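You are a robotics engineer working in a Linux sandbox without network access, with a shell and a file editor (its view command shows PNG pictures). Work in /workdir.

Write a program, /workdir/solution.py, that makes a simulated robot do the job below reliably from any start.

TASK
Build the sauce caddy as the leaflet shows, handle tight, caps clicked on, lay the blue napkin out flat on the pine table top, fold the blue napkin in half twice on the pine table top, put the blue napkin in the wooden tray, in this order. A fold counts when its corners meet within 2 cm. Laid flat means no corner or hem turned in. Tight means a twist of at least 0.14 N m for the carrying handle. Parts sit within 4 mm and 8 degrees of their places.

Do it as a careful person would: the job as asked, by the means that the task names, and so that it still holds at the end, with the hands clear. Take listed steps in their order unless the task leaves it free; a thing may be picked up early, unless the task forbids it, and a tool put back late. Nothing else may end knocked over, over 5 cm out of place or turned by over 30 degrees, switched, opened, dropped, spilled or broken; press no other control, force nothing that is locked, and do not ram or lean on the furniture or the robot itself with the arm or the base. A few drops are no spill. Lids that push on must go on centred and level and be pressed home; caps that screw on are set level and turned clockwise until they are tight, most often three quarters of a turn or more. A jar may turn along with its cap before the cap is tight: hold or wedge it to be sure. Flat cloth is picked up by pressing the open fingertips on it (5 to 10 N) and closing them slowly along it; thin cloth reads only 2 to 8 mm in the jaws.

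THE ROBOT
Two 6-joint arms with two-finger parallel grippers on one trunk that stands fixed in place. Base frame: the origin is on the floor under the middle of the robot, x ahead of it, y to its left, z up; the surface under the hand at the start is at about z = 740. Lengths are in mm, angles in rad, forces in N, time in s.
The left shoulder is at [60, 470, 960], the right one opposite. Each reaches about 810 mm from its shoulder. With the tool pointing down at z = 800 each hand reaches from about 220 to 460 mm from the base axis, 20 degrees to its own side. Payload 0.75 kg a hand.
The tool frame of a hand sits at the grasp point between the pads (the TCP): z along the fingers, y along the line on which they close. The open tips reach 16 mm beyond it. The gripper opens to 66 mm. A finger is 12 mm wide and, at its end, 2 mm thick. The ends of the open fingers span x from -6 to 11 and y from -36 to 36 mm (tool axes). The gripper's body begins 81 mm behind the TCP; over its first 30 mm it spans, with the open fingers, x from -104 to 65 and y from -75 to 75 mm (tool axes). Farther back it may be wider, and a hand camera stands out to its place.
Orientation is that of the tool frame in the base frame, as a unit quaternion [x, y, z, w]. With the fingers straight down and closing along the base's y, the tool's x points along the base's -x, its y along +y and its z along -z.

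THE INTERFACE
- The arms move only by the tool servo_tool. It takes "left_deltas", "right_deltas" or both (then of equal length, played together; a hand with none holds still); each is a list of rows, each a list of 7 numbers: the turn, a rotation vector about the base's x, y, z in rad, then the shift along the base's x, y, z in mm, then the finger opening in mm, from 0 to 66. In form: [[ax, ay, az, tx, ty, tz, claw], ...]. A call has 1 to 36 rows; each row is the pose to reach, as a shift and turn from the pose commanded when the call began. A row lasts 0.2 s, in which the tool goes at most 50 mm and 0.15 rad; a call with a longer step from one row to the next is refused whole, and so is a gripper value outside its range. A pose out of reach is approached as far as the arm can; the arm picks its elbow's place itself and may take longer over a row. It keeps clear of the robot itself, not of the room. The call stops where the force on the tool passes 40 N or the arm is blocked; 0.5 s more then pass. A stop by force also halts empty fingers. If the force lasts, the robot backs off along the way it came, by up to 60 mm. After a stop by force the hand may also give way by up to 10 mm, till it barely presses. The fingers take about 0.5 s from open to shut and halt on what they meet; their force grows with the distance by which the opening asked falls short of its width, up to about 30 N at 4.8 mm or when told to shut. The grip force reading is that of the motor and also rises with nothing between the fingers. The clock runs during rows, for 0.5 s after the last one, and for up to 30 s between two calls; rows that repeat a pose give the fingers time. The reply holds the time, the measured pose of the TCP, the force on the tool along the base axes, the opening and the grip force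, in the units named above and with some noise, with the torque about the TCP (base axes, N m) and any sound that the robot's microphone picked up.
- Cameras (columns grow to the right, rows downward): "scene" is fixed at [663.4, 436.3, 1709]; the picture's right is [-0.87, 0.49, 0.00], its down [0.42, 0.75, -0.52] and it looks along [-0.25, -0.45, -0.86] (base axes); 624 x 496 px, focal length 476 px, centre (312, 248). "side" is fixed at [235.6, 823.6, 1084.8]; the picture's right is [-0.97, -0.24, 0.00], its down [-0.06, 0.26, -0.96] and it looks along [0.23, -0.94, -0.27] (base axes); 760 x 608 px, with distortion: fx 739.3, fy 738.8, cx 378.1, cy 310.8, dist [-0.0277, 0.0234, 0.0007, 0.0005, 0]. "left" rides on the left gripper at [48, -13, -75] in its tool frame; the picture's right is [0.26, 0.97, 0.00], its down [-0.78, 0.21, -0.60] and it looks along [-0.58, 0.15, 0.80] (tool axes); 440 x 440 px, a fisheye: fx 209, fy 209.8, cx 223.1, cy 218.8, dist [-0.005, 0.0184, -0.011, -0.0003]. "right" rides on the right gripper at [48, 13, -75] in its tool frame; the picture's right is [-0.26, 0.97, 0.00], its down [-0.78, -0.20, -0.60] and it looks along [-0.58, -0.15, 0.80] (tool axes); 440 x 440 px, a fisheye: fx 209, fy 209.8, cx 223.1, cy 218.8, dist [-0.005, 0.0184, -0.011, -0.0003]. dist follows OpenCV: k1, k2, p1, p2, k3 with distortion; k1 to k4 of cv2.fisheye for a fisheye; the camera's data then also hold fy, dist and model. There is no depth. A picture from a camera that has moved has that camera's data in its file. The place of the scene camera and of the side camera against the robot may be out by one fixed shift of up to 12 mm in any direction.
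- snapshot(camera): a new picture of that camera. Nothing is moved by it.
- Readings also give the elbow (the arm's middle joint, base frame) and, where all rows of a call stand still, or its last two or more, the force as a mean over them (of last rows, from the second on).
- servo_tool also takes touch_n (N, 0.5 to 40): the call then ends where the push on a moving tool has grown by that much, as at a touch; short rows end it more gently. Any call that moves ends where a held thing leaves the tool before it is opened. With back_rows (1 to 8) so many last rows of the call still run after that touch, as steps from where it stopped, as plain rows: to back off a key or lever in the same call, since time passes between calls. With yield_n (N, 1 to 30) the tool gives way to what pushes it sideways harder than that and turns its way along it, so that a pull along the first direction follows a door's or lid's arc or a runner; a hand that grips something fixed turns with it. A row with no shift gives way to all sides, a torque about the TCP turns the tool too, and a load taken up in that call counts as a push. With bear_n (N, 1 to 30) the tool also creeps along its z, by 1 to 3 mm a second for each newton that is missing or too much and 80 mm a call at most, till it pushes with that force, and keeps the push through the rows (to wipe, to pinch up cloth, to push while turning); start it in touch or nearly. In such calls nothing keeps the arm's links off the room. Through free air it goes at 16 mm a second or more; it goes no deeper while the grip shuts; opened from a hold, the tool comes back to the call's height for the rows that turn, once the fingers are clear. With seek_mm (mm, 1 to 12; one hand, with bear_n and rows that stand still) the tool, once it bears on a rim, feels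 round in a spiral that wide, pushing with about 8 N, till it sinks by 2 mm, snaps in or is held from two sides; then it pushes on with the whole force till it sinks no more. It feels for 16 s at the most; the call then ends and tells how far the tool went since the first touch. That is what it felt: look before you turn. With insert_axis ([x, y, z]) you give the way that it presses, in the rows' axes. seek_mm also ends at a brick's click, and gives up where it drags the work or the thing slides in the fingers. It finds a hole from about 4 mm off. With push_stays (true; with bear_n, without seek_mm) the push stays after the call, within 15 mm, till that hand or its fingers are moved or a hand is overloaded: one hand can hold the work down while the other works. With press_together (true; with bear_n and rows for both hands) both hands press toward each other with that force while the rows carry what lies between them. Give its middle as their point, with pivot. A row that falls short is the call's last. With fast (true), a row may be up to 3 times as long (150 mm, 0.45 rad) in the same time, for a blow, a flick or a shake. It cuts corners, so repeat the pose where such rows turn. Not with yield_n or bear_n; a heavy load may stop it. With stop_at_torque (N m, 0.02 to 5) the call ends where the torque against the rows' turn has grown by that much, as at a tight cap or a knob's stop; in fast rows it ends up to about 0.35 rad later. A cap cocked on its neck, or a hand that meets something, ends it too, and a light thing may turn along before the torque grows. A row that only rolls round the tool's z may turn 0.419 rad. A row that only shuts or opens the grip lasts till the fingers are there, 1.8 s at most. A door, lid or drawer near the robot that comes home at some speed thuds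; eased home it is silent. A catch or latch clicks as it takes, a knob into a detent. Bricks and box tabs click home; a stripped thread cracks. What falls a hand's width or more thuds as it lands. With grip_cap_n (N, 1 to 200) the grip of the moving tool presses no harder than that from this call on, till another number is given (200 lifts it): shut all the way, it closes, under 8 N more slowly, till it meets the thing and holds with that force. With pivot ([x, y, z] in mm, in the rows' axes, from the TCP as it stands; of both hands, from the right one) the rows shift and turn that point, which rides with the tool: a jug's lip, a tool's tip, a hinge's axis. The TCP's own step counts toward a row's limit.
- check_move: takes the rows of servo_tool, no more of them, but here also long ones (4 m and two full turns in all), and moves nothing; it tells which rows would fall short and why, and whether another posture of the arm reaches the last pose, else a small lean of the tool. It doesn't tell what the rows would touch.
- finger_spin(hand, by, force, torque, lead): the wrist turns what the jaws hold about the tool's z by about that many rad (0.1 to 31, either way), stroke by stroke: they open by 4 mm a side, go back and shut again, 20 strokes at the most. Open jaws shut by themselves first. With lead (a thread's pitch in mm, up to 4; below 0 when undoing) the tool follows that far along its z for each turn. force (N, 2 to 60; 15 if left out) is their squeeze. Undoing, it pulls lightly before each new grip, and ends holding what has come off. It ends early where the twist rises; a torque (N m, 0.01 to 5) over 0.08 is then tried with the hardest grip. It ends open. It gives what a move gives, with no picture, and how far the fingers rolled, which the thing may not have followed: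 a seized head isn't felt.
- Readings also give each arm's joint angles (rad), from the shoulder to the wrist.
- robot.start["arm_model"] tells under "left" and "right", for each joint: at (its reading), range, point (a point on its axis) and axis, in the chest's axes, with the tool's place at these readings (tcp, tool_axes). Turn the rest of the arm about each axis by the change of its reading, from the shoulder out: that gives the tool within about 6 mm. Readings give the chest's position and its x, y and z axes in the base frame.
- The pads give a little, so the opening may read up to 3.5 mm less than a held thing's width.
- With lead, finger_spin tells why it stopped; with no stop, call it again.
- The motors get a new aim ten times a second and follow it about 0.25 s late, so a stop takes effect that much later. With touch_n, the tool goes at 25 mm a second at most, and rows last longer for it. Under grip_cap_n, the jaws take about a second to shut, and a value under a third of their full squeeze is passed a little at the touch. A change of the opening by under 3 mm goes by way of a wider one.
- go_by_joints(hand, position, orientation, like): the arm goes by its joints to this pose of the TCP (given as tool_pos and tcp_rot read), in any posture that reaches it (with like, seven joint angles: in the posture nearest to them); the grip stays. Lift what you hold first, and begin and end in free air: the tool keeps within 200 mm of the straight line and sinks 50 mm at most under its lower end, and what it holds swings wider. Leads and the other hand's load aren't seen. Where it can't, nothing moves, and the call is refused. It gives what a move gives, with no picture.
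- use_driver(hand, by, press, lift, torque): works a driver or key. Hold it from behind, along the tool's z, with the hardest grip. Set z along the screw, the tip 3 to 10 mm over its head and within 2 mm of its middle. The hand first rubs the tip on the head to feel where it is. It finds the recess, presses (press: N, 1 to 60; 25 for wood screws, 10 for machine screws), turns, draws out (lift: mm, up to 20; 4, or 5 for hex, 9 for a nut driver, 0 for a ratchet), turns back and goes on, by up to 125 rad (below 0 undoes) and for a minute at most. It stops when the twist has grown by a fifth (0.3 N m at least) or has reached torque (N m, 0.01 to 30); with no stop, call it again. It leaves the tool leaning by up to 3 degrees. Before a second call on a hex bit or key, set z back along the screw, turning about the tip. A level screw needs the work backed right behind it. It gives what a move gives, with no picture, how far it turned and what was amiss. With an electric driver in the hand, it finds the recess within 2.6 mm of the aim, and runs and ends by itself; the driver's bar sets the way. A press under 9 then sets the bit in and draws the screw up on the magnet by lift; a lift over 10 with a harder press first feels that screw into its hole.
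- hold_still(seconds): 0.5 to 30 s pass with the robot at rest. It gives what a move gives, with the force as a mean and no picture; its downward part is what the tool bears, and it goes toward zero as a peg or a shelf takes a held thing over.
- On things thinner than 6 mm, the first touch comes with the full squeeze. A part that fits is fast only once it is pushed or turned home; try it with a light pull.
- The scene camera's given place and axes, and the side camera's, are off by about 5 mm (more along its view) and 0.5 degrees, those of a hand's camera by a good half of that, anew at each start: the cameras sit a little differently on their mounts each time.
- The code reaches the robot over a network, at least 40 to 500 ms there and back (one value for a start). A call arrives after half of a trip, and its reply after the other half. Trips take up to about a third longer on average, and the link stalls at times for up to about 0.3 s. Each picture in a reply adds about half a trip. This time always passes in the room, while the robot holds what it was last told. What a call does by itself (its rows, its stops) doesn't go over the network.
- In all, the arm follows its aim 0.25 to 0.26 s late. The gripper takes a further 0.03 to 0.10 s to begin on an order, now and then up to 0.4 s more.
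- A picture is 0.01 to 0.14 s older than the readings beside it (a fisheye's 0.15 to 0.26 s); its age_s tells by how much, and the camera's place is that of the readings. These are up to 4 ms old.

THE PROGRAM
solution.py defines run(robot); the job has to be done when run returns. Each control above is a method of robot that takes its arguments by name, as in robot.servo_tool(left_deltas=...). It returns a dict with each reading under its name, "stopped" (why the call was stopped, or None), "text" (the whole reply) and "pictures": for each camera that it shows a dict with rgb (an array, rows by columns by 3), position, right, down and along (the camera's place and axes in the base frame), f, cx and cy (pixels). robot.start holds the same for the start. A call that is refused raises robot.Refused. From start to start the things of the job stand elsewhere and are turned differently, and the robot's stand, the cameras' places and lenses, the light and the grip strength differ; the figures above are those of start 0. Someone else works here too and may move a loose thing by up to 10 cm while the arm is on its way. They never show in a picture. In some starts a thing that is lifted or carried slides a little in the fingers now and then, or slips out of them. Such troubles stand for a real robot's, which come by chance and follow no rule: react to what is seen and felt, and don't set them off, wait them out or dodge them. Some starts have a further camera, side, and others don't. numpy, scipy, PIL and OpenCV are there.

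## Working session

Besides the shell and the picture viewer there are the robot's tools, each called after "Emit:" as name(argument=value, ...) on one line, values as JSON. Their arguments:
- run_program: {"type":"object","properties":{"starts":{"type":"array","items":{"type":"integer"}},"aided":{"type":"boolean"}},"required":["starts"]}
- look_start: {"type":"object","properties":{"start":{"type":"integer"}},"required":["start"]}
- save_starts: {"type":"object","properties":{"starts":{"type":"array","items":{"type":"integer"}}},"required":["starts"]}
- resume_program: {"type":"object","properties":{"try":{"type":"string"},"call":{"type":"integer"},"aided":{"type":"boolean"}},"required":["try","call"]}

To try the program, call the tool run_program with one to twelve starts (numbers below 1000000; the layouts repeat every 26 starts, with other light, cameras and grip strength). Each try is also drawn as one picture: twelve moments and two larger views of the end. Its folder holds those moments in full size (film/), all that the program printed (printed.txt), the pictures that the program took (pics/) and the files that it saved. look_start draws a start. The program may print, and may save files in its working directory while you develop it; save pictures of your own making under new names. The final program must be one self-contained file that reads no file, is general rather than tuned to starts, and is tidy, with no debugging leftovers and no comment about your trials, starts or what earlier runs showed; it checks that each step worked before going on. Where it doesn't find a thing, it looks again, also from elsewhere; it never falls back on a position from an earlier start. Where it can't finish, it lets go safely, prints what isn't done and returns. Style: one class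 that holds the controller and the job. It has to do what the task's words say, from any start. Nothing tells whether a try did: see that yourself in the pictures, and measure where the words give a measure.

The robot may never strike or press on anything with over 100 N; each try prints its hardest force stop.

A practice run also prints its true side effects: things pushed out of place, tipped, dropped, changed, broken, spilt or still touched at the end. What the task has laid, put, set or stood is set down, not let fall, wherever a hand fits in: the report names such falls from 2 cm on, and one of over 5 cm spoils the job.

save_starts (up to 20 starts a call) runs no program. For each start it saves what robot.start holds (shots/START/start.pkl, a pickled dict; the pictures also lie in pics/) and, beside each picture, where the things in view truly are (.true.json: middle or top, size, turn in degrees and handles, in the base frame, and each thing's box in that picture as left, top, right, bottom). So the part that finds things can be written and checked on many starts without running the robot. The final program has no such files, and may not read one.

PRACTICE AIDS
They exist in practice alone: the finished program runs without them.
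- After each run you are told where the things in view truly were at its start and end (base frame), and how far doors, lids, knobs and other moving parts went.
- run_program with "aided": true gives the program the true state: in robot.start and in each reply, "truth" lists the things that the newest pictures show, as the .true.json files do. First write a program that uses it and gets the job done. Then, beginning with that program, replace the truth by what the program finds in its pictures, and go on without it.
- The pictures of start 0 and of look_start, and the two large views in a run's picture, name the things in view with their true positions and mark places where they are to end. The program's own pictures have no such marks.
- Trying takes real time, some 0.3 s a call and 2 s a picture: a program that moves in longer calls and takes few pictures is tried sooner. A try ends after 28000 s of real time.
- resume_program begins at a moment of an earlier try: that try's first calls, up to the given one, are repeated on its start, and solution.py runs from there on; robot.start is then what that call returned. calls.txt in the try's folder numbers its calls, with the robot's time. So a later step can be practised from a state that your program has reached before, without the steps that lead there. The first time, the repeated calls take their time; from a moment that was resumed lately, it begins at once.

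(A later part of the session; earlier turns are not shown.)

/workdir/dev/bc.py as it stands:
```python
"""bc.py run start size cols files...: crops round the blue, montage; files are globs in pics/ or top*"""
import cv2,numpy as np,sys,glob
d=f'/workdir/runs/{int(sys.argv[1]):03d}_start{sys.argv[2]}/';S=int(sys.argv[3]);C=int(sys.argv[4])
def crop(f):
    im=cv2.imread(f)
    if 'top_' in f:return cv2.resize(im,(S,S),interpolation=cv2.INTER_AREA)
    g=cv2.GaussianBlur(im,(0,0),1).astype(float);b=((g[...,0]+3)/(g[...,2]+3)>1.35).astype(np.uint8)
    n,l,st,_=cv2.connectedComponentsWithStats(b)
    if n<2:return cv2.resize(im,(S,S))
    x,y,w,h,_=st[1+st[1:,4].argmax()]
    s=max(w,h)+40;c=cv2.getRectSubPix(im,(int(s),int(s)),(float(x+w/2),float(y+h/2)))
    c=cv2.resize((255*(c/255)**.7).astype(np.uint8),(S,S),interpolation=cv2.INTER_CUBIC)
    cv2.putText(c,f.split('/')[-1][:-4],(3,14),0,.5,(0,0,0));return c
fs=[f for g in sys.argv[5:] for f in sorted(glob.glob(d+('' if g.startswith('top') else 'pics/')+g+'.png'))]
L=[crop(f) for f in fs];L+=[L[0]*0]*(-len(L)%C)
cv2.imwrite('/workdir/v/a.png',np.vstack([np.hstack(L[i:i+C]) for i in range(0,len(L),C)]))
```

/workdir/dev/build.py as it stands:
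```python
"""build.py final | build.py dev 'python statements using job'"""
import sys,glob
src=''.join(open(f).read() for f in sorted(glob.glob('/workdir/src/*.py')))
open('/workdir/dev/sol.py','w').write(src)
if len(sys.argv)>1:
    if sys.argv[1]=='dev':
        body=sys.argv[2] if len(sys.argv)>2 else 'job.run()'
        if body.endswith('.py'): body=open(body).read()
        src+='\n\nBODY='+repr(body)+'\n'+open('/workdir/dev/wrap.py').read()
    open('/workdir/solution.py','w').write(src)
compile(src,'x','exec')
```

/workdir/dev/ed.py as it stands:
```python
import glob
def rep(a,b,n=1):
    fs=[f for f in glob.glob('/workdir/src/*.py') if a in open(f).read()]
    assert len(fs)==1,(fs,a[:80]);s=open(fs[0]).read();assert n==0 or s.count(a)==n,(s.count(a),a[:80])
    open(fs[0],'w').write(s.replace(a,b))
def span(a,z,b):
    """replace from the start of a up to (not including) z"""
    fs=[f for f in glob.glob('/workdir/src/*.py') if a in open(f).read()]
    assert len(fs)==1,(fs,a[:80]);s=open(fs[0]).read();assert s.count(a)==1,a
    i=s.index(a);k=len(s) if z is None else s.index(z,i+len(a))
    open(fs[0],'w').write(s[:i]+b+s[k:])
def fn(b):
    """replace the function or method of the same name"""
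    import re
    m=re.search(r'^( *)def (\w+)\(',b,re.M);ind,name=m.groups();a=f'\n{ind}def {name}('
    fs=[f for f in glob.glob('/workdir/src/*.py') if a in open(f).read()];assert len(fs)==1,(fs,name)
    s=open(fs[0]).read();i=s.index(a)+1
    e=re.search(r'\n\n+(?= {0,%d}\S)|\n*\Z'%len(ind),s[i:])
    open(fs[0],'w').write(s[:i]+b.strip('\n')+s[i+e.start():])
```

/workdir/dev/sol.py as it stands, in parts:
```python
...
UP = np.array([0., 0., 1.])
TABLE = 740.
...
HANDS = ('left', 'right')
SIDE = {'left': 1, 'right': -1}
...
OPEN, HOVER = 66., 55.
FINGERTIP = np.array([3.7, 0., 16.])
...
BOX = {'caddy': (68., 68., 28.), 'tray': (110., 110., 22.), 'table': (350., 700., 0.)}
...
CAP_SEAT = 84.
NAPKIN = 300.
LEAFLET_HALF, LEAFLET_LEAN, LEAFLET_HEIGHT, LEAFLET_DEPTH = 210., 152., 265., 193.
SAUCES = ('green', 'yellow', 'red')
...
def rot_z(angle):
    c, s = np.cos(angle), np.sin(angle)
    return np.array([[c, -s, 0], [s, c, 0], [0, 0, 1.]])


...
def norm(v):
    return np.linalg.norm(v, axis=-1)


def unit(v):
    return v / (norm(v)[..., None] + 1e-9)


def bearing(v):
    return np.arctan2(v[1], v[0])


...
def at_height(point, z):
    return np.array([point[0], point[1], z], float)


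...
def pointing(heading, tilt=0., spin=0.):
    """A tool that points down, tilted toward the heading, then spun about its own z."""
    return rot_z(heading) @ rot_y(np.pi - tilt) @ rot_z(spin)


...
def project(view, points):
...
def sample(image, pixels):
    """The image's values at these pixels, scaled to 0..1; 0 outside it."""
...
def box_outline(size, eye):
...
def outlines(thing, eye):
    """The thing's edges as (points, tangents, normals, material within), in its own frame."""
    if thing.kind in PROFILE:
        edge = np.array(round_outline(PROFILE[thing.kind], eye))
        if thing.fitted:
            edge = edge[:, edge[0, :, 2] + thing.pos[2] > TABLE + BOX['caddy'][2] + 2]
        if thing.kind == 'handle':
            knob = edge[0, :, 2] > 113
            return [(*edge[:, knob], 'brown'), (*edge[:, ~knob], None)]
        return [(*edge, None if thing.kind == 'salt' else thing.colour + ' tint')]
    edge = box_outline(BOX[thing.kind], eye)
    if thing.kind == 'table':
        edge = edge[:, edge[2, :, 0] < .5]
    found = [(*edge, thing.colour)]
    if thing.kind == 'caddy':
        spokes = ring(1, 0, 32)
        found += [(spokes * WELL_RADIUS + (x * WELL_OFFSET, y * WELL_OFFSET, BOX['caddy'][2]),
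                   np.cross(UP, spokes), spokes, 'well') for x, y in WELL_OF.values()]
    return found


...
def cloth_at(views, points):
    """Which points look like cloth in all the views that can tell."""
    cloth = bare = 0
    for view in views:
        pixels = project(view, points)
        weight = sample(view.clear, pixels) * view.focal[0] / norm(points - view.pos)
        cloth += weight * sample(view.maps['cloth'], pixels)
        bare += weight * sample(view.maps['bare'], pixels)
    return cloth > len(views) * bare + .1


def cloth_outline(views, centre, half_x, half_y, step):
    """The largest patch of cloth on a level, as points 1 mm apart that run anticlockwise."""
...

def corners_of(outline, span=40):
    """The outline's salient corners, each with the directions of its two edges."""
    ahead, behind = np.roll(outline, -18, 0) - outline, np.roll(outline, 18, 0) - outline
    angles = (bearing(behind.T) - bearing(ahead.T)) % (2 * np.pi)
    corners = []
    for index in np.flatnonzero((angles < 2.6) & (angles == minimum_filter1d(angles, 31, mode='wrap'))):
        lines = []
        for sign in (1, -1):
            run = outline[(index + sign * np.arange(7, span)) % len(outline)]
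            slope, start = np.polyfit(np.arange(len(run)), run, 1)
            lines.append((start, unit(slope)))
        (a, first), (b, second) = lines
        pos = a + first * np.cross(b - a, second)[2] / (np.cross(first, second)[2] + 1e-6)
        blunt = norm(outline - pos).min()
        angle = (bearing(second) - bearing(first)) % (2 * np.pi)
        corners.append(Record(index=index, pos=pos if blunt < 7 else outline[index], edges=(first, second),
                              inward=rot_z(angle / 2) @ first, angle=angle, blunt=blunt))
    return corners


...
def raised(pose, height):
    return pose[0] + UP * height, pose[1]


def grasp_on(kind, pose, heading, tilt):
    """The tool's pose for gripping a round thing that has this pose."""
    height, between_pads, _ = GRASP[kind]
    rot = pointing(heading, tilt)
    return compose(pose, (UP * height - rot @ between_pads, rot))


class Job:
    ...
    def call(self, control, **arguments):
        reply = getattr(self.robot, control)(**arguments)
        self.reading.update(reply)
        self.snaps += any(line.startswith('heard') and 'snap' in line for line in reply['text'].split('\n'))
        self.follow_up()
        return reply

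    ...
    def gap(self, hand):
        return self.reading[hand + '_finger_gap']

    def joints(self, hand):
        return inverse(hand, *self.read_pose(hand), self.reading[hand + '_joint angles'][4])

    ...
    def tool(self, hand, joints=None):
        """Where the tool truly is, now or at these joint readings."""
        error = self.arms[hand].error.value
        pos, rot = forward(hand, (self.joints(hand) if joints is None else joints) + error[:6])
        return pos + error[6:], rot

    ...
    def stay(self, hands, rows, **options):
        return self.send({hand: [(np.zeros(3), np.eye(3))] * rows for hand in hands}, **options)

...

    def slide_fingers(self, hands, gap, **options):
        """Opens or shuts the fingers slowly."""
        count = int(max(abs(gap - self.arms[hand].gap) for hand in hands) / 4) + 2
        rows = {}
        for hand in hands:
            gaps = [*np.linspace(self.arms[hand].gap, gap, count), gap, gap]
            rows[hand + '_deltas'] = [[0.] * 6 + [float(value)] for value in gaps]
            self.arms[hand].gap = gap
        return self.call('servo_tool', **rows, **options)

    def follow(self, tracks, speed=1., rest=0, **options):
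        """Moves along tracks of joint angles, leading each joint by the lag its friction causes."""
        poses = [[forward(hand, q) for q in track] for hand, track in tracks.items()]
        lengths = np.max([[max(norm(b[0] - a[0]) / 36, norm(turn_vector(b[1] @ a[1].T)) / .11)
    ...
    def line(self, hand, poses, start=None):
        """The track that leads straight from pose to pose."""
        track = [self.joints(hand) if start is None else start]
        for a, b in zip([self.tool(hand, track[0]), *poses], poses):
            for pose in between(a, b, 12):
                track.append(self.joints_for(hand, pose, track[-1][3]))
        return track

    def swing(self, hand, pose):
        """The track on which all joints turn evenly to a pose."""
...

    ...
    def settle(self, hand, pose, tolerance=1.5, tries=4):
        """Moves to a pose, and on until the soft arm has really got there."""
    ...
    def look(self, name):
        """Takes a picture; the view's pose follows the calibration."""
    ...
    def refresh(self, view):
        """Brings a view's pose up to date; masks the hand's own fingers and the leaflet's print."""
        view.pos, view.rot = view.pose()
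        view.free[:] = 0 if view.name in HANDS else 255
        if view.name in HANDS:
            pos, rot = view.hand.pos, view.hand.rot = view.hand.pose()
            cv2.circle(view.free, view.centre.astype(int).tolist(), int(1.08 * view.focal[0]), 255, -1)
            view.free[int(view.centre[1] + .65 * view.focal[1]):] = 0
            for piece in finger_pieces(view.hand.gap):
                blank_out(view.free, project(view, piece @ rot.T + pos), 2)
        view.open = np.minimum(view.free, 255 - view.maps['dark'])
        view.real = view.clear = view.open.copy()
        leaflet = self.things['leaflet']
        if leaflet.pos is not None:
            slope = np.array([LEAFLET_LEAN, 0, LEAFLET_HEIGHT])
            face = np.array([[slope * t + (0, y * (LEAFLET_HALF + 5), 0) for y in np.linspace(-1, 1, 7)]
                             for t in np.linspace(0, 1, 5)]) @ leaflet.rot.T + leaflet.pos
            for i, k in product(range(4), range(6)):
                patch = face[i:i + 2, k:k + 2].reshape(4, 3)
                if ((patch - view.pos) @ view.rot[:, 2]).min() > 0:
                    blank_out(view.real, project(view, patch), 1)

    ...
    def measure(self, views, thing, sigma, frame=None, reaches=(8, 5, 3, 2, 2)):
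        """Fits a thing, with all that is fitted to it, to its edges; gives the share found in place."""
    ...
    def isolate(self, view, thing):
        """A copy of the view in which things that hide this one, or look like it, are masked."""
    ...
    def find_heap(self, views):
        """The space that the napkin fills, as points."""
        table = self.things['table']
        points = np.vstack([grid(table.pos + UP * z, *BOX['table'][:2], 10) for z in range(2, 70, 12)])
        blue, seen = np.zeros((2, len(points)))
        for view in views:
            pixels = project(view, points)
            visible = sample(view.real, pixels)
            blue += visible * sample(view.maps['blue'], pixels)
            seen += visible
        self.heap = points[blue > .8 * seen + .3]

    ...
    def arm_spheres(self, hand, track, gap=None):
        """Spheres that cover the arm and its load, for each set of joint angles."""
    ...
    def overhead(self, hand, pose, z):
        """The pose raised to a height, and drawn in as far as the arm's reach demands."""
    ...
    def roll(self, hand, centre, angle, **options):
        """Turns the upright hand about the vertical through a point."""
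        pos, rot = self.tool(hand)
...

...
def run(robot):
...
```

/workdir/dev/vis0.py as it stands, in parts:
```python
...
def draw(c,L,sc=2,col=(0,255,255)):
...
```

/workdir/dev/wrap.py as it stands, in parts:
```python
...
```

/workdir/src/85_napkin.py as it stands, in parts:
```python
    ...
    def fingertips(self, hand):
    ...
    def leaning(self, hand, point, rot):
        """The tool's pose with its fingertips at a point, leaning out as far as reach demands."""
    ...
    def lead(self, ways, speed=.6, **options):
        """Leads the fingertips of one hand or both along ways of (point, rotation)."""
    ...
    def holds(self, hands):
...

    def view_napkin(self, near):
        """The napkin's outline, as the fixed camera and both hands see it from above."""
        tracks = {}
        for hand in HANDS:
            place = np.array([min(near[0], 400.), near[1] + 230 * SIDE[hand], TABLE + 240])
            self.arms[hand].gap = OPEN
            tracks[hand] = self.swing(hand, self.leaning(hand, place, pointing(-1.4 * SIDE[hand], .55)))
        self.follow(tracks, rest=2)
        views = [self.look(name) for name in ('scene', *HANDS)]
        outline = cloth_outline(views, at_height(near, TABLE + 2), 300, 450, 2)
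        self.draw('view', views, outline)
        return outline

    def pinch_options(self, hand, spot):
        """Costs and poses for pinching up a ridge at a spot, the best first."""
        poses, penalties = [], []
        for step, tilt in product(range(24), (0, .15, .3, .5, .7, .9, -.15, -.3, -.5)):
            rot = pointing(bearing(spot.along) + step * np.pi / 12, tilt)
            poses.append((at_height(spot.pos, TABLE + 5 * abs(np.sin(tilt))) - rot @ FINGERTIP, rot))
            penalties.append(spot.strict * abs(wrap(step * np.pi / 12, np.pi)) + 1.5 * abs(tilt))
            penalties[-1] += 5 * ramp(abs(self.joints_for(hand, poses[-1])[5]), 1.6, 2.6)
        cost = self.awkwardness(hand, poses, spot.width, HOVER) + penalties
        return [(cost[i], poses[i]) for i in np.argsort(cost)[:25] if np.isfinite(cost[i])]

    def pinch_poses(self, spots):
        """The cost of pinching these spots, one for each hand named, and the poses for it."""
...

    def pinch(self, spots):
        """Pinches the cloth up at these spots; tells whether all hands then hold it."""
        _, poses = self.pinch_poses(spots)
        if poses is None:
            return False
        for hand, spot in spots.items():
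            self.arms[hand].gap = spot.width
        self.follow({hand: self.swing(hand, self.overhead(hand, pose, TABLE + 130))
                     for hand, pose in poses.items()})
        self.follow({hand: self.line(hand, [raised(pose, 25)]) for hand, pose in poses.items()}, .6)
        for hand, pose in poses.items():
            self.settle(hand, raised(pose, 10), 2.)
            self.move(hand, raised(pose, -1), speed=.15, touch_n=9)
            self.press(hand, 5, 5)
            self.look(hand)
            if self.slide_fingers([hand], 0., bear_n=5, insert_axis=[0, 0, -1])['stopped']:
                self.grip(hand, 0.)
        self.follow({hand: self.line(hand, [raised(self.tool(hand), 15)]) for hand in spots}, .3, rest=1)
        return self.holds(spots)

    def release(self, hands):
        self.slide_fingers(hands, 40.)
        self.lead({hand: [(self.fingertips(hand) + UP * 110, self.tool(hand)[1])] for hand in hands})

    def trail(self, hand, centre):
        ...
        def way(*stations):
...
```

View /workdir/v/a.png

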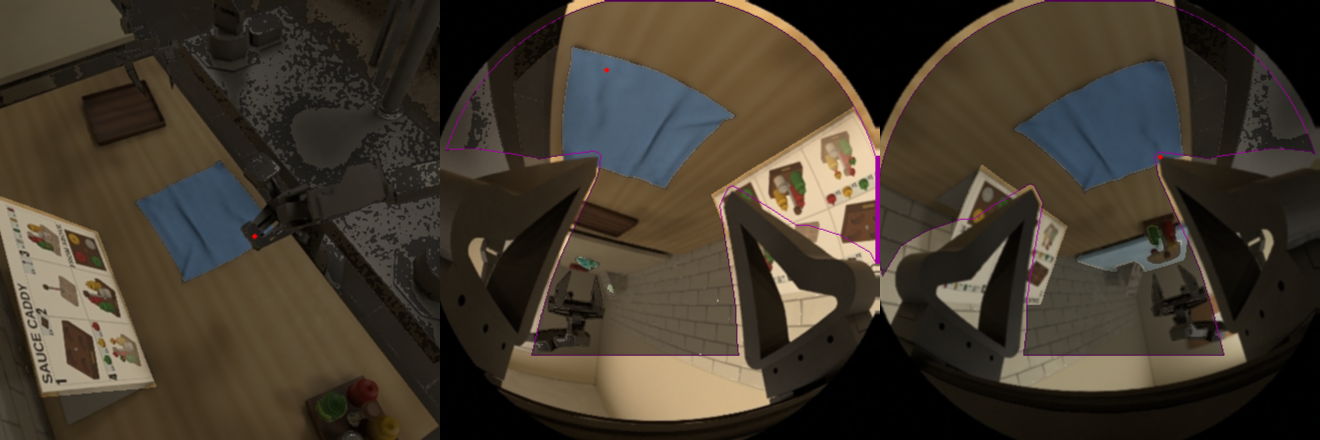

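```bash
cd /workdir/dev; python3 - <<'E'
from ed import *
rep("view.real = view.clear = view.open.copy()","view.real = view.open.copy()")
rep("sample(view.clear, pixels)","sample(view.real, pixels)")
rep("""    edge = box_outline(BOX[thing.kind], eye)
""","""    if thing.kind == 'hem':
        edge = box_outline((40, thing.half, 0), eye)
        edge[0, :, 0] -= 40
        return [(*edge[:, edge[2, :, 0] > -.5], thing.colour)]
    edge = box_outline(BOX[thing.kind], eye)
""")
span("def corners_of(",None,'''def edge_line(run):
    """A point on the straight line through a run of points, and its direction along the run."""
    dx, dy, x, y = cv2.fitLine(run[:, :2].astype(np.float32), cv2.DIST_HUBER, 0, .01, .01).ravel()
    direction = np.array([dx, dy, 0.])
    return np.array([x, y, run[0, 2]]), direction * np.sign((run[-1] - run[0]) @ direction)


def crossing(line, other):
    return line[0] + line[1] * (np.cross(other[0] - line[0], other[1])[2]
                                / (np.cross(line[1], other[1])[2] + 1e-9))


def corners_of(outline):
    """The outline's salient corners, anticlockwise."""
    ahead, behind = np.roll(outline, -24, 0) - outline, np.roll(outline, 24, 0) - outline
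    angles = (bearing(behind.T) - bearing(ahead.T)) % (2 * np.pi)
    corners = []
    for index in np.flatnonzero((angles < 2.6) & (angles == minimum_filter1d(angles, 41, mode='wrap'))):
        first, second = [edge_line(outline[(index + sign * np.arange(8, 45)) % len(outline)])
                         for sign in (1, -1)]
        pos = crossing(first, second)
        blunt = norm(outline[index] - pos)
        angle = (bearing(second[1]) - bearing(first[1])) % (2 * np.pi)
        corners.append(Record(index=index, pos=pos if blunt < 7 else outline[index], angle=angle,
                              inward=rot_z(angle / 2) @ first[1], blunt=blunt))
    return corners


def quadrangle(outline):
    """Where the four straight sides that fit an outline meet, anticlockwise."""
    box = cv2.boxPoints(cv2.minAreaRect(outline[:, :2].astype(np.float32)))
    ends = sorted(norm(outline[:, :2] - corner).argmin() for corner in box)
    sides = [edge_line(outline[np.linspace(a, b, 60)[6:-6].astype(int) % len(outline)])
             for a, b in zip(ends, [*ends[1:], ends[0] + len(outline)])]
    return np.array([crossing(sides[k - 1], sides[k]) for k in range(4)])


def hem_of(corners, outward):
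    """The side that faces this way, as a thing whose frame lies at its middle with x outward."""
    along = np.roll(corners, -1, 0) - corners
    k = (unit(np.cross(along, UP)) @ outward).argmax()
    return Record(name='hem', kind='hem', colour='cloth', half=norm(along[k]) / 2,
                  pos=corners[k] + along[k] / 2, rot=rot_z(bearing(along[k]) - np.pi / 2))


''')
fn('''
    def view_napkin(self, near):
        """The napkin's outline, as the fixed camera and both hands see it from above."""
        tracks = {}
        for hand in HANDS:
            place = np.array([min(near[0], 400.), near[1] + 230 * SIDE[hand], TABLE + 240])
            self.arms[hand].gap = OPEN
            tracks[hand] = self.swing(hand, self.leaning(hand, place, pointing(-1.4 * SIDE[hand], .55)))
        self.follow(tracks, rest=2)
        views = [self.look_past_arms(name) for name in ('scene', *HANDS)]
        outline = cloth_outline(views, at_height(near, TABLE + 2), 300, 450, 2)
        self.draw('view', views, outline)
        return outline

    def look_past_arms(self, name):
        """A view in which the arms and the caddy are masked."""
        view = self.isolate(self.look(name), self.things['table'])
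        for hand in set(HANDS) - {name}:
            centres, radii = self.arm_spheres(hand, [self.joints(hand)])
            sizes = (radii + 12) * view.focal[0] / norm(centres[0] - view.pos)
            for pixel, size in zip(np.clip(project(view, centres[0]), -2000, 2000), sizes):
                for mask in (view.free, view.real):
                    cv2.circle(mask, pixel.astype(int).tolist(), int(size) + 1, 0, -1)
        return view
''')
fn('''
    def pinch(self, spots):
        """Pinches the cloth up at these spots, from just above; tells whether all hands hold it."""
        for hand, spot in spots.items():
            self.settle(hand, raised(pinch_pose(spot.pos, spot.rot), 9), 2.)
        bearing_down = dict(bear_n=5, insert_axis=[0, 0, -1])
        self.stay(spots, 8, **bearing_down)
        self.hang('pressed')
        self.slide_fingers(spots, 0., **bearing_down)
        self.follow({hand: self.line(hand, [raised(self.tool(hand), 15)]) for hand in spots}, .3, rest=1)
        return self.holds(spots)

    def hover(self, spots):
        """Brings the hands to just above their spots; gives their views from there."""
        _, poses = self.pinch_poses(spots)
        if poses is None:
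            raise RuntimeError('no hand can get at the napkin')
        for hand, spot in spots.items():
            self.arms[hand].gap, spot.rot = spot.width, poses[hand][1]
        self.follow({hand: self.swing(hand, self.overhead(hand, pose, TABLE + 130))
                     for hand, pose in poses.items()})
        self.follow({hand: self.line(hand, [raised(pose, 45)]) for hand, pose in poses.items()}, .6, rest=2)
        return [self.look_past_arms(hand) for hand in spots]
''')
rep('''def grasp_on(''','''def pinch_pose(point, rot):
    """The tool's pose with its fingertips on the table."""
    return at_height(point, TABLE + 5 * abs(rot[2, 0])) - rot @ FINGERTIP, rot


def grasp_on(''')
rep("poses.append((at_height(spot.pos, TABLE + 5 * abs(np.sin(tilt))) - rot @ FINGERTIP, rot))","poses.append(pinch_pose(spot.pos, rot))")
fn('''
    def slide_fingers(self, hands, gap, **options):
        """Opens or shuts the fingers slowly."""
        for _ in range(4):
            count = int(max(abs(gap - self.gap(hand)) for hand in hands) / 4) + 2
            rows = {}
            for hand in hands:
                gaps = np.clip([*np.linspace(self.gap(hand), gap, count)[1:], gap, gap], 0, OPEN)
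                rows[hand + '_deltas'] = [[0.] * 6 + [value] for value in gaps.tolist()]
                self.arms[hand].gap = gap
            if not self.call('servo_tool', **rows, **options)['stopped']:
                break
''')
E
cat >> /workdir/src/85_napkin.py <<'E'

    def measure_hem(self, views, hem):
        return self.measure(views, hem, [0, 0, .05, 15, 15, 0], reaches=(22, 14, 8, 5))

    def take_hem(self, hem, offsets):
        """Pinches a hem up, with each hand at its offset from the middle."""
        def spot(offset):
            return hem.pos + hem.rot @ (22 - LIP, offset, 0)

        spots = {hand: Record(pos=spot(offset), along=hem.rot[:, 1], width=44., strict=9)
                 for hand, offset in offsets.items()}
        self.measure_hem(self.hover(spots), hem)
        for hand, offset in offsets.items():
            spots[hand].pos = spot(offset)
        return self.pinch(spots)

    def fold(self, corners, toward, hands, lift):
        """Lays the napkin's one hem on the other, which faces this way."""
        moving, target = hem_of(corners, -toward), hem_of(corners, toward)
        offsets = {hand: SIDE[hand] * (moving.half - 14) * (len(hands) - 1) for hand in hands}
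        if not self.take_hem(moving, offsets):
            return False
        target.pos = target.pos + moving.rot[:, 0] * 18
        starts = {hand: at_height(self.fingertips(hand), TABLE) for hand in hands}
        rots = {hand: pointing(bearing(self.tool(hand)[1][:, 1]) - np.pi / 2) for hand in hands}

        def ways(*stations):
            ends = {hand: at_height(target.pos + target.rot @ (-LIP, -offset, 0), TABLE)
                    for hand, offset in offsets.items()}
            return {hand: [(starts[hand] + (ends[hand] - starts[hand]) * share + UP * z, rots[hand])
                           for share, z in stations] for hand in hands}

        self.lead(ways((.2, 50), (.4, 90), (.55, 102), (.7, 90)), .4, rest=2)
        self.hang('peak')
        self.measure_hem([self.look_past_arms(name) for name in ('scene', *hands)], target)
        self.lead(ways((.87, 55), (.97, 22)), .4, rest=1)
        self.hang('near')
        for _ in range(2):
            self.lead(ways((1, lift)), .3, rest=1)
        self.hang('down')
        self.slide_fingers(hands, 14.)
        self.hang('open')
        self.lead(ways((1.2, lift)), .2)
        self.lead(ways((1.2, 90)))
        return True
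E
python3 - <<'E'
from ed import *
rep("NAPKIN = 300.\n","NAPKIN, LIP = 300., 30.\n")
E
cat > t.py <<'E'
#resume 030_start23 536
c=np.array([405.,0,TABLE])
Q=quadrangle(job.view_napkin(c));job.say(Q[:,:2].round().tolist())
assert job.fold(Q,np.array([-1.,0,0]),HANDS,6)
Q=quadrangle(job.view_napkin(c-(50,0,0)));job.say(Q[:,:2].round().tolist());job.look('side')
assert job.fold(Q,np.array([0,-1.,0]),['left'],10)
Q=quadrangle(job.view_napkin(c-(50,50,0)));job.say(Q[:,:2].round().tolist());job.look('side')
E
python3 build.py dev t.py
```

```text
(no output)
```

Emit:
resume_program(try="030_start23", call=536, aided=true)

```text
start 23: the program ran to its end; ended at 1261 s after 59 calls; force stops 0; side effects: none; picture: runs/034_start23/film.png
truly, at the start (base frame, mm): sauce caddy middle [380.0, 206.0, 760.0], turned 80.0 degrees; red squeeze bottle middle [603.0, 260.0, 787.0], turned 83.0 degrees; yellow squeeze bottle middle [603.0, 471.0, 787.0], turned 20.0 degrees; green squeeze bottle middle [639.0, 47.0, 787.0], turned 168.0 degrees; salt shaker middle [583.0, -181.0, 778.0], turned 166.0 degrees; carrying handle middle [558.0, -63.0, 811.0], turned -144.0 degrees; red nozzle cap middle [514.0, 250.0, 756.0], turned -19.0 degrees; yellow nozzle cap middle [522.0, 185.0, 756.0], turned -25.0 degrees; green nozzle cap middle [573.0, 374.0, 756.0], turned 77.0 degrees; blue napkin middle [449.0, 5.0, 765.0], its own corners [[428.0, 31.0, 743.0], [430.0, -77.0, 743.0], [414.0, -26.0, 785.0], [458.0, 117.0, 741.0]], 20% lying open; pine table top top [590.0, 0.0, 740.0], turned 90.0 degrees; tray top [450.0, -473.0, 745.0], turned 173.0 degrees
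truly, at the end (base frame, mm): sauce caddy middle [398.0, 600.0, 760.0], turned 81.0 degrees; red squeeze bottle middle [357.0, 571.0, 795.0], turned 133.0 degrees; yellow squeeze bottle middle [367.0, 641.0, 795.0], turned -34.0 degrees; green squeeze bottle middle [427.0, 560.0, 795.0], turned -74.0 degrees; salt shaker middle [438.0, 631.0, 786.0], turned 70.0 degrees; carrying handle middle [398.0, 600.0, 839.0], turned -108.0 degrees; red nozzle cap middle [357.0, 571.0, 848.0], turned -24.0 degrees; yellow nozzle cap middle [367.0, 641.0, 848.0], turned -31.0 degrees; green nozzle cap middle [427.0, 560.0, 848.0], turned -148.0 degrees; blue napkin middle [333.0, -59.0, 747.0], its own corners [[277.0, -151.0, 741.0], [298.0, -126.0, 768.0], [334.0, -120.0, 742.0], [233.0, 6.0, 741.0]], 30% lying open; pine table top top [590.0, 0.0, 740.0], turned 90.0 degrees; tray top [450.0, -473.0, 745.0], turned 173.0 degrees; wooden tray middle [450.0, -473.0, 751.0], turned 173.0 degrees
```

```bash
cd /workdir; cat > dev/cl <<'E'
#!/bin/bash
/workdir/dev/lg $@ | grep -v -E "settle| press " | sed -E 's/, /,/g; s/\. / /g; s/\.\]/]/g; s/ Fy [^g]*/ /'
E
chmod +x dev/cl; dev/cl 34 23; python3 dev/bc.py 34 23 230 6 '*side' 'top*'
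```

```text
540 t1170 NAP view [[284,-135,758],[561,-130,747],[553,154,749],[264,152,744]] 0.93 758.0
540 t1170 area 281 [(558,-129,82,1),(546,147,95,3),(267,148,85,1),(282,-131,108,5)]
540 t1170 [[552,-131],[542,152],[269,152],[275,-141]]
544 t1176 measure hem [549.9 10.3 742] d [2.8 0 0] share 0.43 
544 t1176 > pinch ({left:rec,right:rec})
548 t1183 HANG pressed [[284,-135,758],[565,-127,744],[554,152,750],[264,152,744]] tips [541 137 742] [547 -115 744] span 252.4 g 44.2 44.3
550 t1192 = pinch True
552 t1196 HANG peak [[303,-138,758],[393,-124,837],[386,149,857],[281,147,744]] tips [386 136 835] [393 -119 838] span 255.4 g 1.9 1.8
555 t1196 measure hem [289.3 -1 742] d [-0.8 -7.1 0] share 0.72 
557 t1200 HANG near [[303,-138,759],[328,-135,760],[319,141,785],[280,147,745]] tips [318 129 764] [329 -129 762] span 258.3 g 1.9 1.8
560 t1204 HANG down [[302,-142,741],[325,-132,745],[315,142,766],[269,145,745]] tips [314 129 745] [326 -126 747] span 255.5 g 1.6 1.8
562 t1206 HANG open [[300,-142,743],[329,-125,753],[320,142,765],[268,145,745]] tips [314 129 745] [325 -127 745] span 256.7 g 13.8 13.8
568 t1214 NAP view [[278,-142,741],[302,-120,770],[266,128,776],[269,148,744]] 0.45 776.0
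568 t1214 area 192 [(392,-147,93,3),(399,147,91,0),(272,143,89,2),(279,-143,91,3)]
568 t1214 [[403,-147],[403,147],[273,143],[276,-143]]
572 t1222 measure hem [335.2 146.9 742] d [-3 1.9 0] share 0.54 
572 t1222 > pinch ({left:rec})
575 t1226 HANG pressed [[277,-142,741],[302,-120,770],[266,127,775],[270,148,744]] tips [337 139 741] [357 -224 982] span 436.0 g 43.7 65.2
577 t1235 = pinch True
579 t1239 HANG peak [[278,-135,741],[306,-112,769],[327,-67,770],[252,85,744]] tips [341 -27 820] [357 -224 983] span 256.5 g 1.3 65.2
581 t1239 measure hem [339.2 -137.6 742] d [0.3 -10.7 0] share 0.50 
583 t1243 HANG near [[278,-135,741],[297,-111,769],[329,-102,742],[238,23,741]] tips [339 -99 761] [357 -225 983] span 255.1 g 1.3 65.2
586 t1247 HANG down [[277,-136,741],[297,-112,768],[333,-103,742],[237,15,741]] tips [338 -108 750] [357 -225 983] span 261.2 g 1.3 65.2
588 t1249 HANG open [[277,-136,741],[298,-111,768],[334,-104,742],[233,19,741]] tips [339 -110 752] [357 -225 983] span 258.6 g 14.3 65.2
594 t1259 NAP view [[277,-151,741],[298,-126,768],[334,-120,742],[233,6,741]] 0.3 768.0
594 t1259 area 154 [(390,-156,97,2),(407,-9,115,3),(279,53,99,4),(233,3,78,5),(279,-153,91,3)]
594 t1259 [[396,-155],[409,-8],[235,70],[295,-152]]
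595 t1259 END real 172 cpu 3
```

View /workdir/v/a.png

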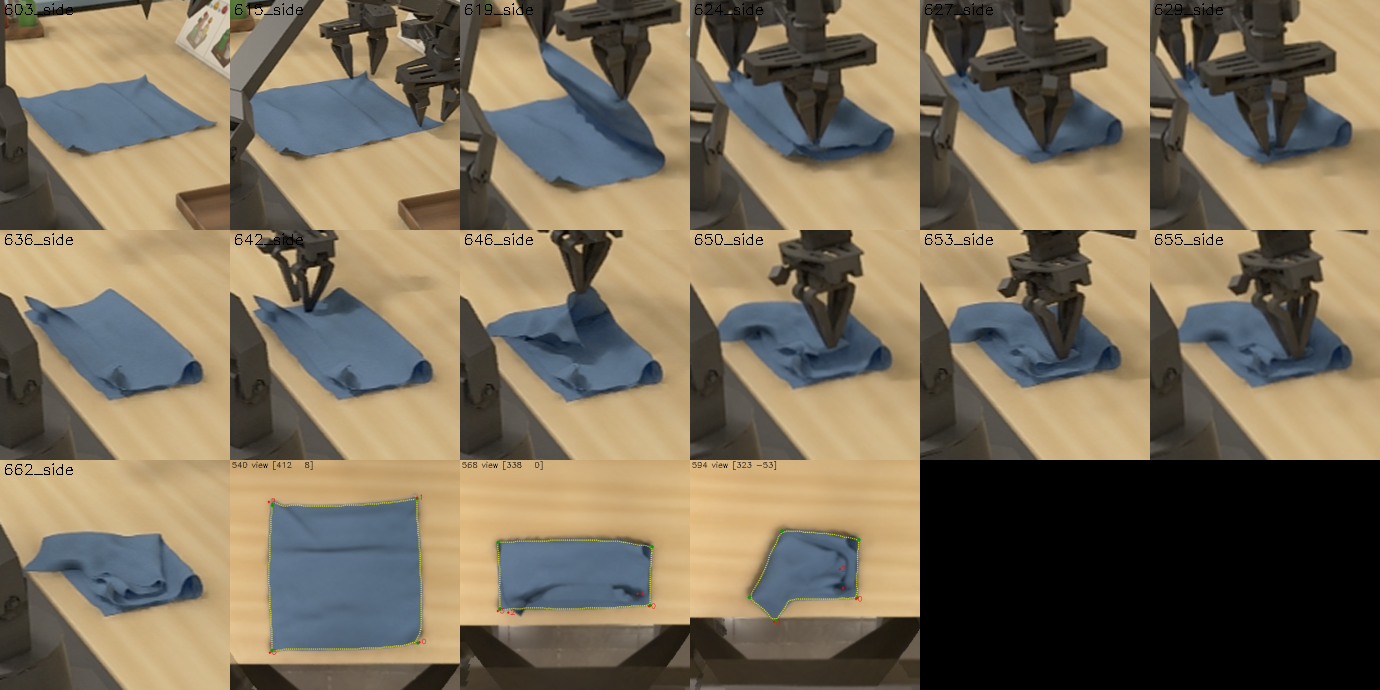

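```bash
cd /workdir; ls; ls src dev; wc -l src/*; cat src/10_geometry.py
```

```text
dev
pics
runs
shots
solution.py
src
start0
v
dev:
__pycache__
base0.py
base1.py
bc.py
build.py
cal1.pkl
cal1.py
cal2.py
cal3.py
cal4.py
cal5.py
cal6.py
cl
cx.py
ed.py
fc.py
fr.py
hooks.py
keep15.pkl
lg
m1.py
m2.py
m3.py
m4.py
mont.py
plan0.py
pm
replay.py
s1.py
s2.py
sol.py
t.py
tm
tr.py
traced.txt
vis0.py
vis1.py
vis2.py
wrap.py

src:
10_geometry.py
20_vision.py
25_cloth.py
30_room.py
50_motion.py
60_seeing.py
70_planning.py
80_caddy.py
85_napkin.py
99_run.py
  182 src/10_geometry.py
  374 src/20_vision.py
   76 src/25_cloth.py
   63 src/30_room.py
  149 src/50_motion.py
  265 src/60_seeing.py
  132 src/70_planning.py
  293 src/80_caddy.py
  182 src/85_napkin.py
    3 src/99_run.py
 1719 total
"""Builds the sauce caddy, then spreads the napkin, folds it twice and lays it in the tray.

Lengths are in mm and angles in rad. A pose is a position and a rotation matrix in the base
frame. The arms and cameras are calibrated against the things on the table at the start, and
every thing is looked at again just before and after it is handled.
"""
from itertools import product
from types import SimpleNamespace as Record

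import cv2
import numpy as np
from scipy.ndimage import gaussian_filter1d, minimum_filter1d
from scipy.spatial import KDTree
from scipy.spatial.transform import Rotation

UP = np.array([0., 0., 1.])
TABLE = 740.
GAMMA = 1.9

# The robot.
HANDS = ('left', 'right')
SIDE = {'left': 1, 'right': -1}
OTHER = {'left': 'right', 'right': 'left'}
SHOULDER = {hand: np.array([60., 470. * SIDE[hand], 960.]) for hand in HANDS}
UPPER_ARM, CRANK, FOREARM, HAND_LENGTH = 305.94, 0.1974, 300., 199.7
JOINT_LOW = np.array([-2.9, -1.7, 0.52, -2.9, -1.7, -2.9])
JOINT_HIGH = np.array([2.9, 1.205, 2.9, 2.9, 2.08, 2.9])
OPEN, HOVER = 66., 55.
FINGERTIP = np.array([3.7, 0., 16.])
TILTS = np.array([0, .15, .3, .45, .6, .7, .8, .9, 1., 1.2, 1.45, -.15, -.3, -.5])
# The inner and outer edge of the shut finger on the tool's +y side: (outward along y, tip, root).
FINGER_EDGES = [(-1, (-2.7, .15, 12), (-19.7, 5, -35)), (1, (9.35, 2.85, 12), (14.7, 14.65, -15))]
# The left hand's first views: its place, the spot it points at, its heading. The right mirrors it.
SURVEY = [(330, 540, 1090, 430, 440, -.3), (500, 600, 1040, 520, 420, -1.4),
          (540, 340, 1020, 530, 290, -2.2), (390, 380, 980, 400, 240, -.4),
          (320, 230, 1110, 450, 170, -.2), (400, 50, 1050, 500, -20, -.5),
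          (410, 100, 990, 450, 190, 1.), (470, 310, 1010, 620, 300, 0.)]

# The things. Round ones are given by their outline, as (radius, height) from the foot up.
PROFILE = {
    'bottle': [(20.5, 0), (22.5, 2), (22.5, 72), (12, 83), (12, 93.5), (10.5, 95)],
    'cap': [(15.6, 0), (15.8, 14), (5, 15), (2.3, 32)],
    'salt': [(20.5, 0), (22.5, 2), (22.5, 69), (17, 74.5), (8, 76)],
    'handle': [(12, 0), (12, 12), (6, 13), (6, 114), (10, 114), (15, 120), (15, 136), (10, 142)],
}
CYLINDERS = {'bottle': [(22.5, 0, 78), (12, 78, 95)], 'cap': [(16, 0, 14), (5, 14, 32)],
             'salt': [(22.5, 0, 76)], 'handle': [(12, 0, 12), (6, 12, 114), (15, 114, 142)]}
# Where each part is gripped: the height on it, that point's place in the tool frame, the width there.
GRASP = {'bottle': (90., (3, 0, 11), 24.), 'cap': (8., (3, 0, 11), 32.),
         'salt': (62., (3, 0, 9), 45.), 'handle': (128., (0, 0, 4), 30.)}
BOX = {'caddy': (68., 68., 28.), 'tray': (110., 110., 22.), 'table': (350., 700., 0.)}
WELL_OFFSET, WELL_RADIUS, WELL_FLOOR = 36., 23.4, 8.
CAP_SEAT = 84.
NAPKIN, LIP = 300., 30.
LEAFLET_HALF, LEAFLET_LEAN, LEAFLET_HEIGHT, LEAFLET_DEPTH = 210., 152., 265., 193.
SAUCES = ('green', 'yellow', 'red')
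# The leaflet's plan, seen from above with the caddy's brass plate toward -y.
WELL_OF = {'red': (-1, 1), 'yellow': (1, 1), 'green': (-1, -1), 'white': (1, -1)}


# ---------------------------------------------------------------- geometry

def rot_x(angle):
    c, s = np.cos(angle), np.sin(angle)
    return np.array([[1., 0, 0], [0, c, -s], [0, s, c]])


def rot_y(angle):
    c, s = np.cos(angle), np.sin(angle)
    return np.array([[c, 0, s], [0, 1., 0], [-s, 0, c]])


def rot_z(angle):
    c, s = np.cos(angle), np.sin(angle)
    return np.array([[c, -s, 0], [s, c, 0], [0, 0, 1.]])


def turn(vector):
    return cv2.Rodrigues(np.array(vector, float))[0]


def turn_vector(rot):
    return Rotation.from_matrix(rot).as_rotvec()


def norm(v):
    return np.linalg.norm(v, axis=-1)


def unit(v):
    return v / (norm(v)[..., None] + 1e-9)


def bearing(v):
    return np.arctan2(v[1], v[0])


def wrap(angle, period=2 * np.pi):
    return (angle + period / 2) % period - period / 2


def least_turned(rot, former):
    """Of the four rotations in which a square looks the same, the nearest to the former one."""
    return rot_z(wrap(bearing((rot @ former.T)[:, 0]), np.pi / 2)) @ former


def at_height(point, z):
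    return np.array([point[0], point[1], z], float)


def compose(a, b):
    return a[0] + a[1] @ b[0], a[1] @ b[1]


def invert(pose):
    return -pose[0] @ pose[1], pose[1].T


def ring(radius, z, count):
    angle = np.arange(count) * 2 * np.pi / count
    return np.c_[radius * np.cos(angle), radius * np.sin(angle), np.full(count, float(z))]


def grid(centre, half_x, half_y, step):
    x, y = np.meshgrid(np.arange(-half_x, half_x + .1, step), np.arange(-half_y, half_y + .1, step))
    return np.c_[x.ravel(), y.ravel(), np.zeros(x.size)] + centre


def pointing(heading, tilt=0., spin=0.):
    """A tool that points down, tilted toward the heading, then spun about its own z."""
    return rot_z(heading) @ rot_y(np.pi - tilt) @ rot_z(spin)


def aimed(direction, heading):
    """A tool that points along the direction, with its camera looking toward the heading."""
    z = unit(direction)
    y = unit(np.cross(rot_z(heading)[:, 0], z))
    return np.c_[np.cross(y, z), y, z]


def arm_frames(hand, q):
    """Elbow, wrist and tool rotation at the joint angles q."""
    sign = -SIDE[hand]
    upper = rot_z(sign * q[0]) @ rot_y(q[1] + CRANK)
    fore = upper @ rot_y(q[2] - CRANK)
    elbow = SHOULDER[hand] + upper[:, 2] * UPPER_ARM
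    rot = fore @ rot_z(sign * q[3]) @ rot_y(q[4]) @ rot_z(sign * q[5])
    return elbow, elbow + fore[:, 2] * FOREARM, rot


def forward(hand, q):
    _, wrist, rot = arm_frames(hand, q)
    return wrist + rot[:, 2] * HAND_LENGTH, rot


def inverse(hand, pos, rot, roll=0.):
    """Joint angles for a pose, the forearm's nearest to roll; beyond reach, the stretched arm's."""
    sign = -SIDE[hand]
    wrist = pos - rot[:, 2] * HAND_LENGTH - SHOULDER[hand]
    span = norm(wrist)
    heading, pitch = bearing(wrist), np.arccos(wrist[2] / span)
    excess = UPPER_ARM ** 2 - FOREARM ** 2
    upper = pitch - np.arccos(min(1., (span ** 2 + excess) / (2 * UPPER_ARM * span)))
    fore = pitch + np.arccos(np.clip((span ** 2 - excess) / (2 * FOREARM * span), -1, 1))
    m = (rot_z(heading) @ rot_y(fore)).T @ rot
    bend = 1 if np.cos(sign * np.arctan2(m[1, 2], m[0, 2]) - roll) > 0 else -1
    return np.array([sign * heading, upper - CRANK, fore - upper + CRANK,
                     sign * bearing(bend * m[:, 2]), bend * np.arccos(np.clip(m[2, 2], -1, 1)),
                     sign * np.arctan2(bend * m[2, 1], -bend * m[2, 0])])


def within_limits(q):
    return ((q > JOINT_LOW) & (q < JOINT_HIGH)).all(-1)


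def between(a, b, count):
    """Evenly spaced poses after a, up to b."""
    swing = turn_vector(b[1] @ a[1].T)
    return [(a[0] + (b[0] - a[0]) * t, turn(swing * t) @ a[1])
            for t in np.arange(1, count + 1) / count]
```

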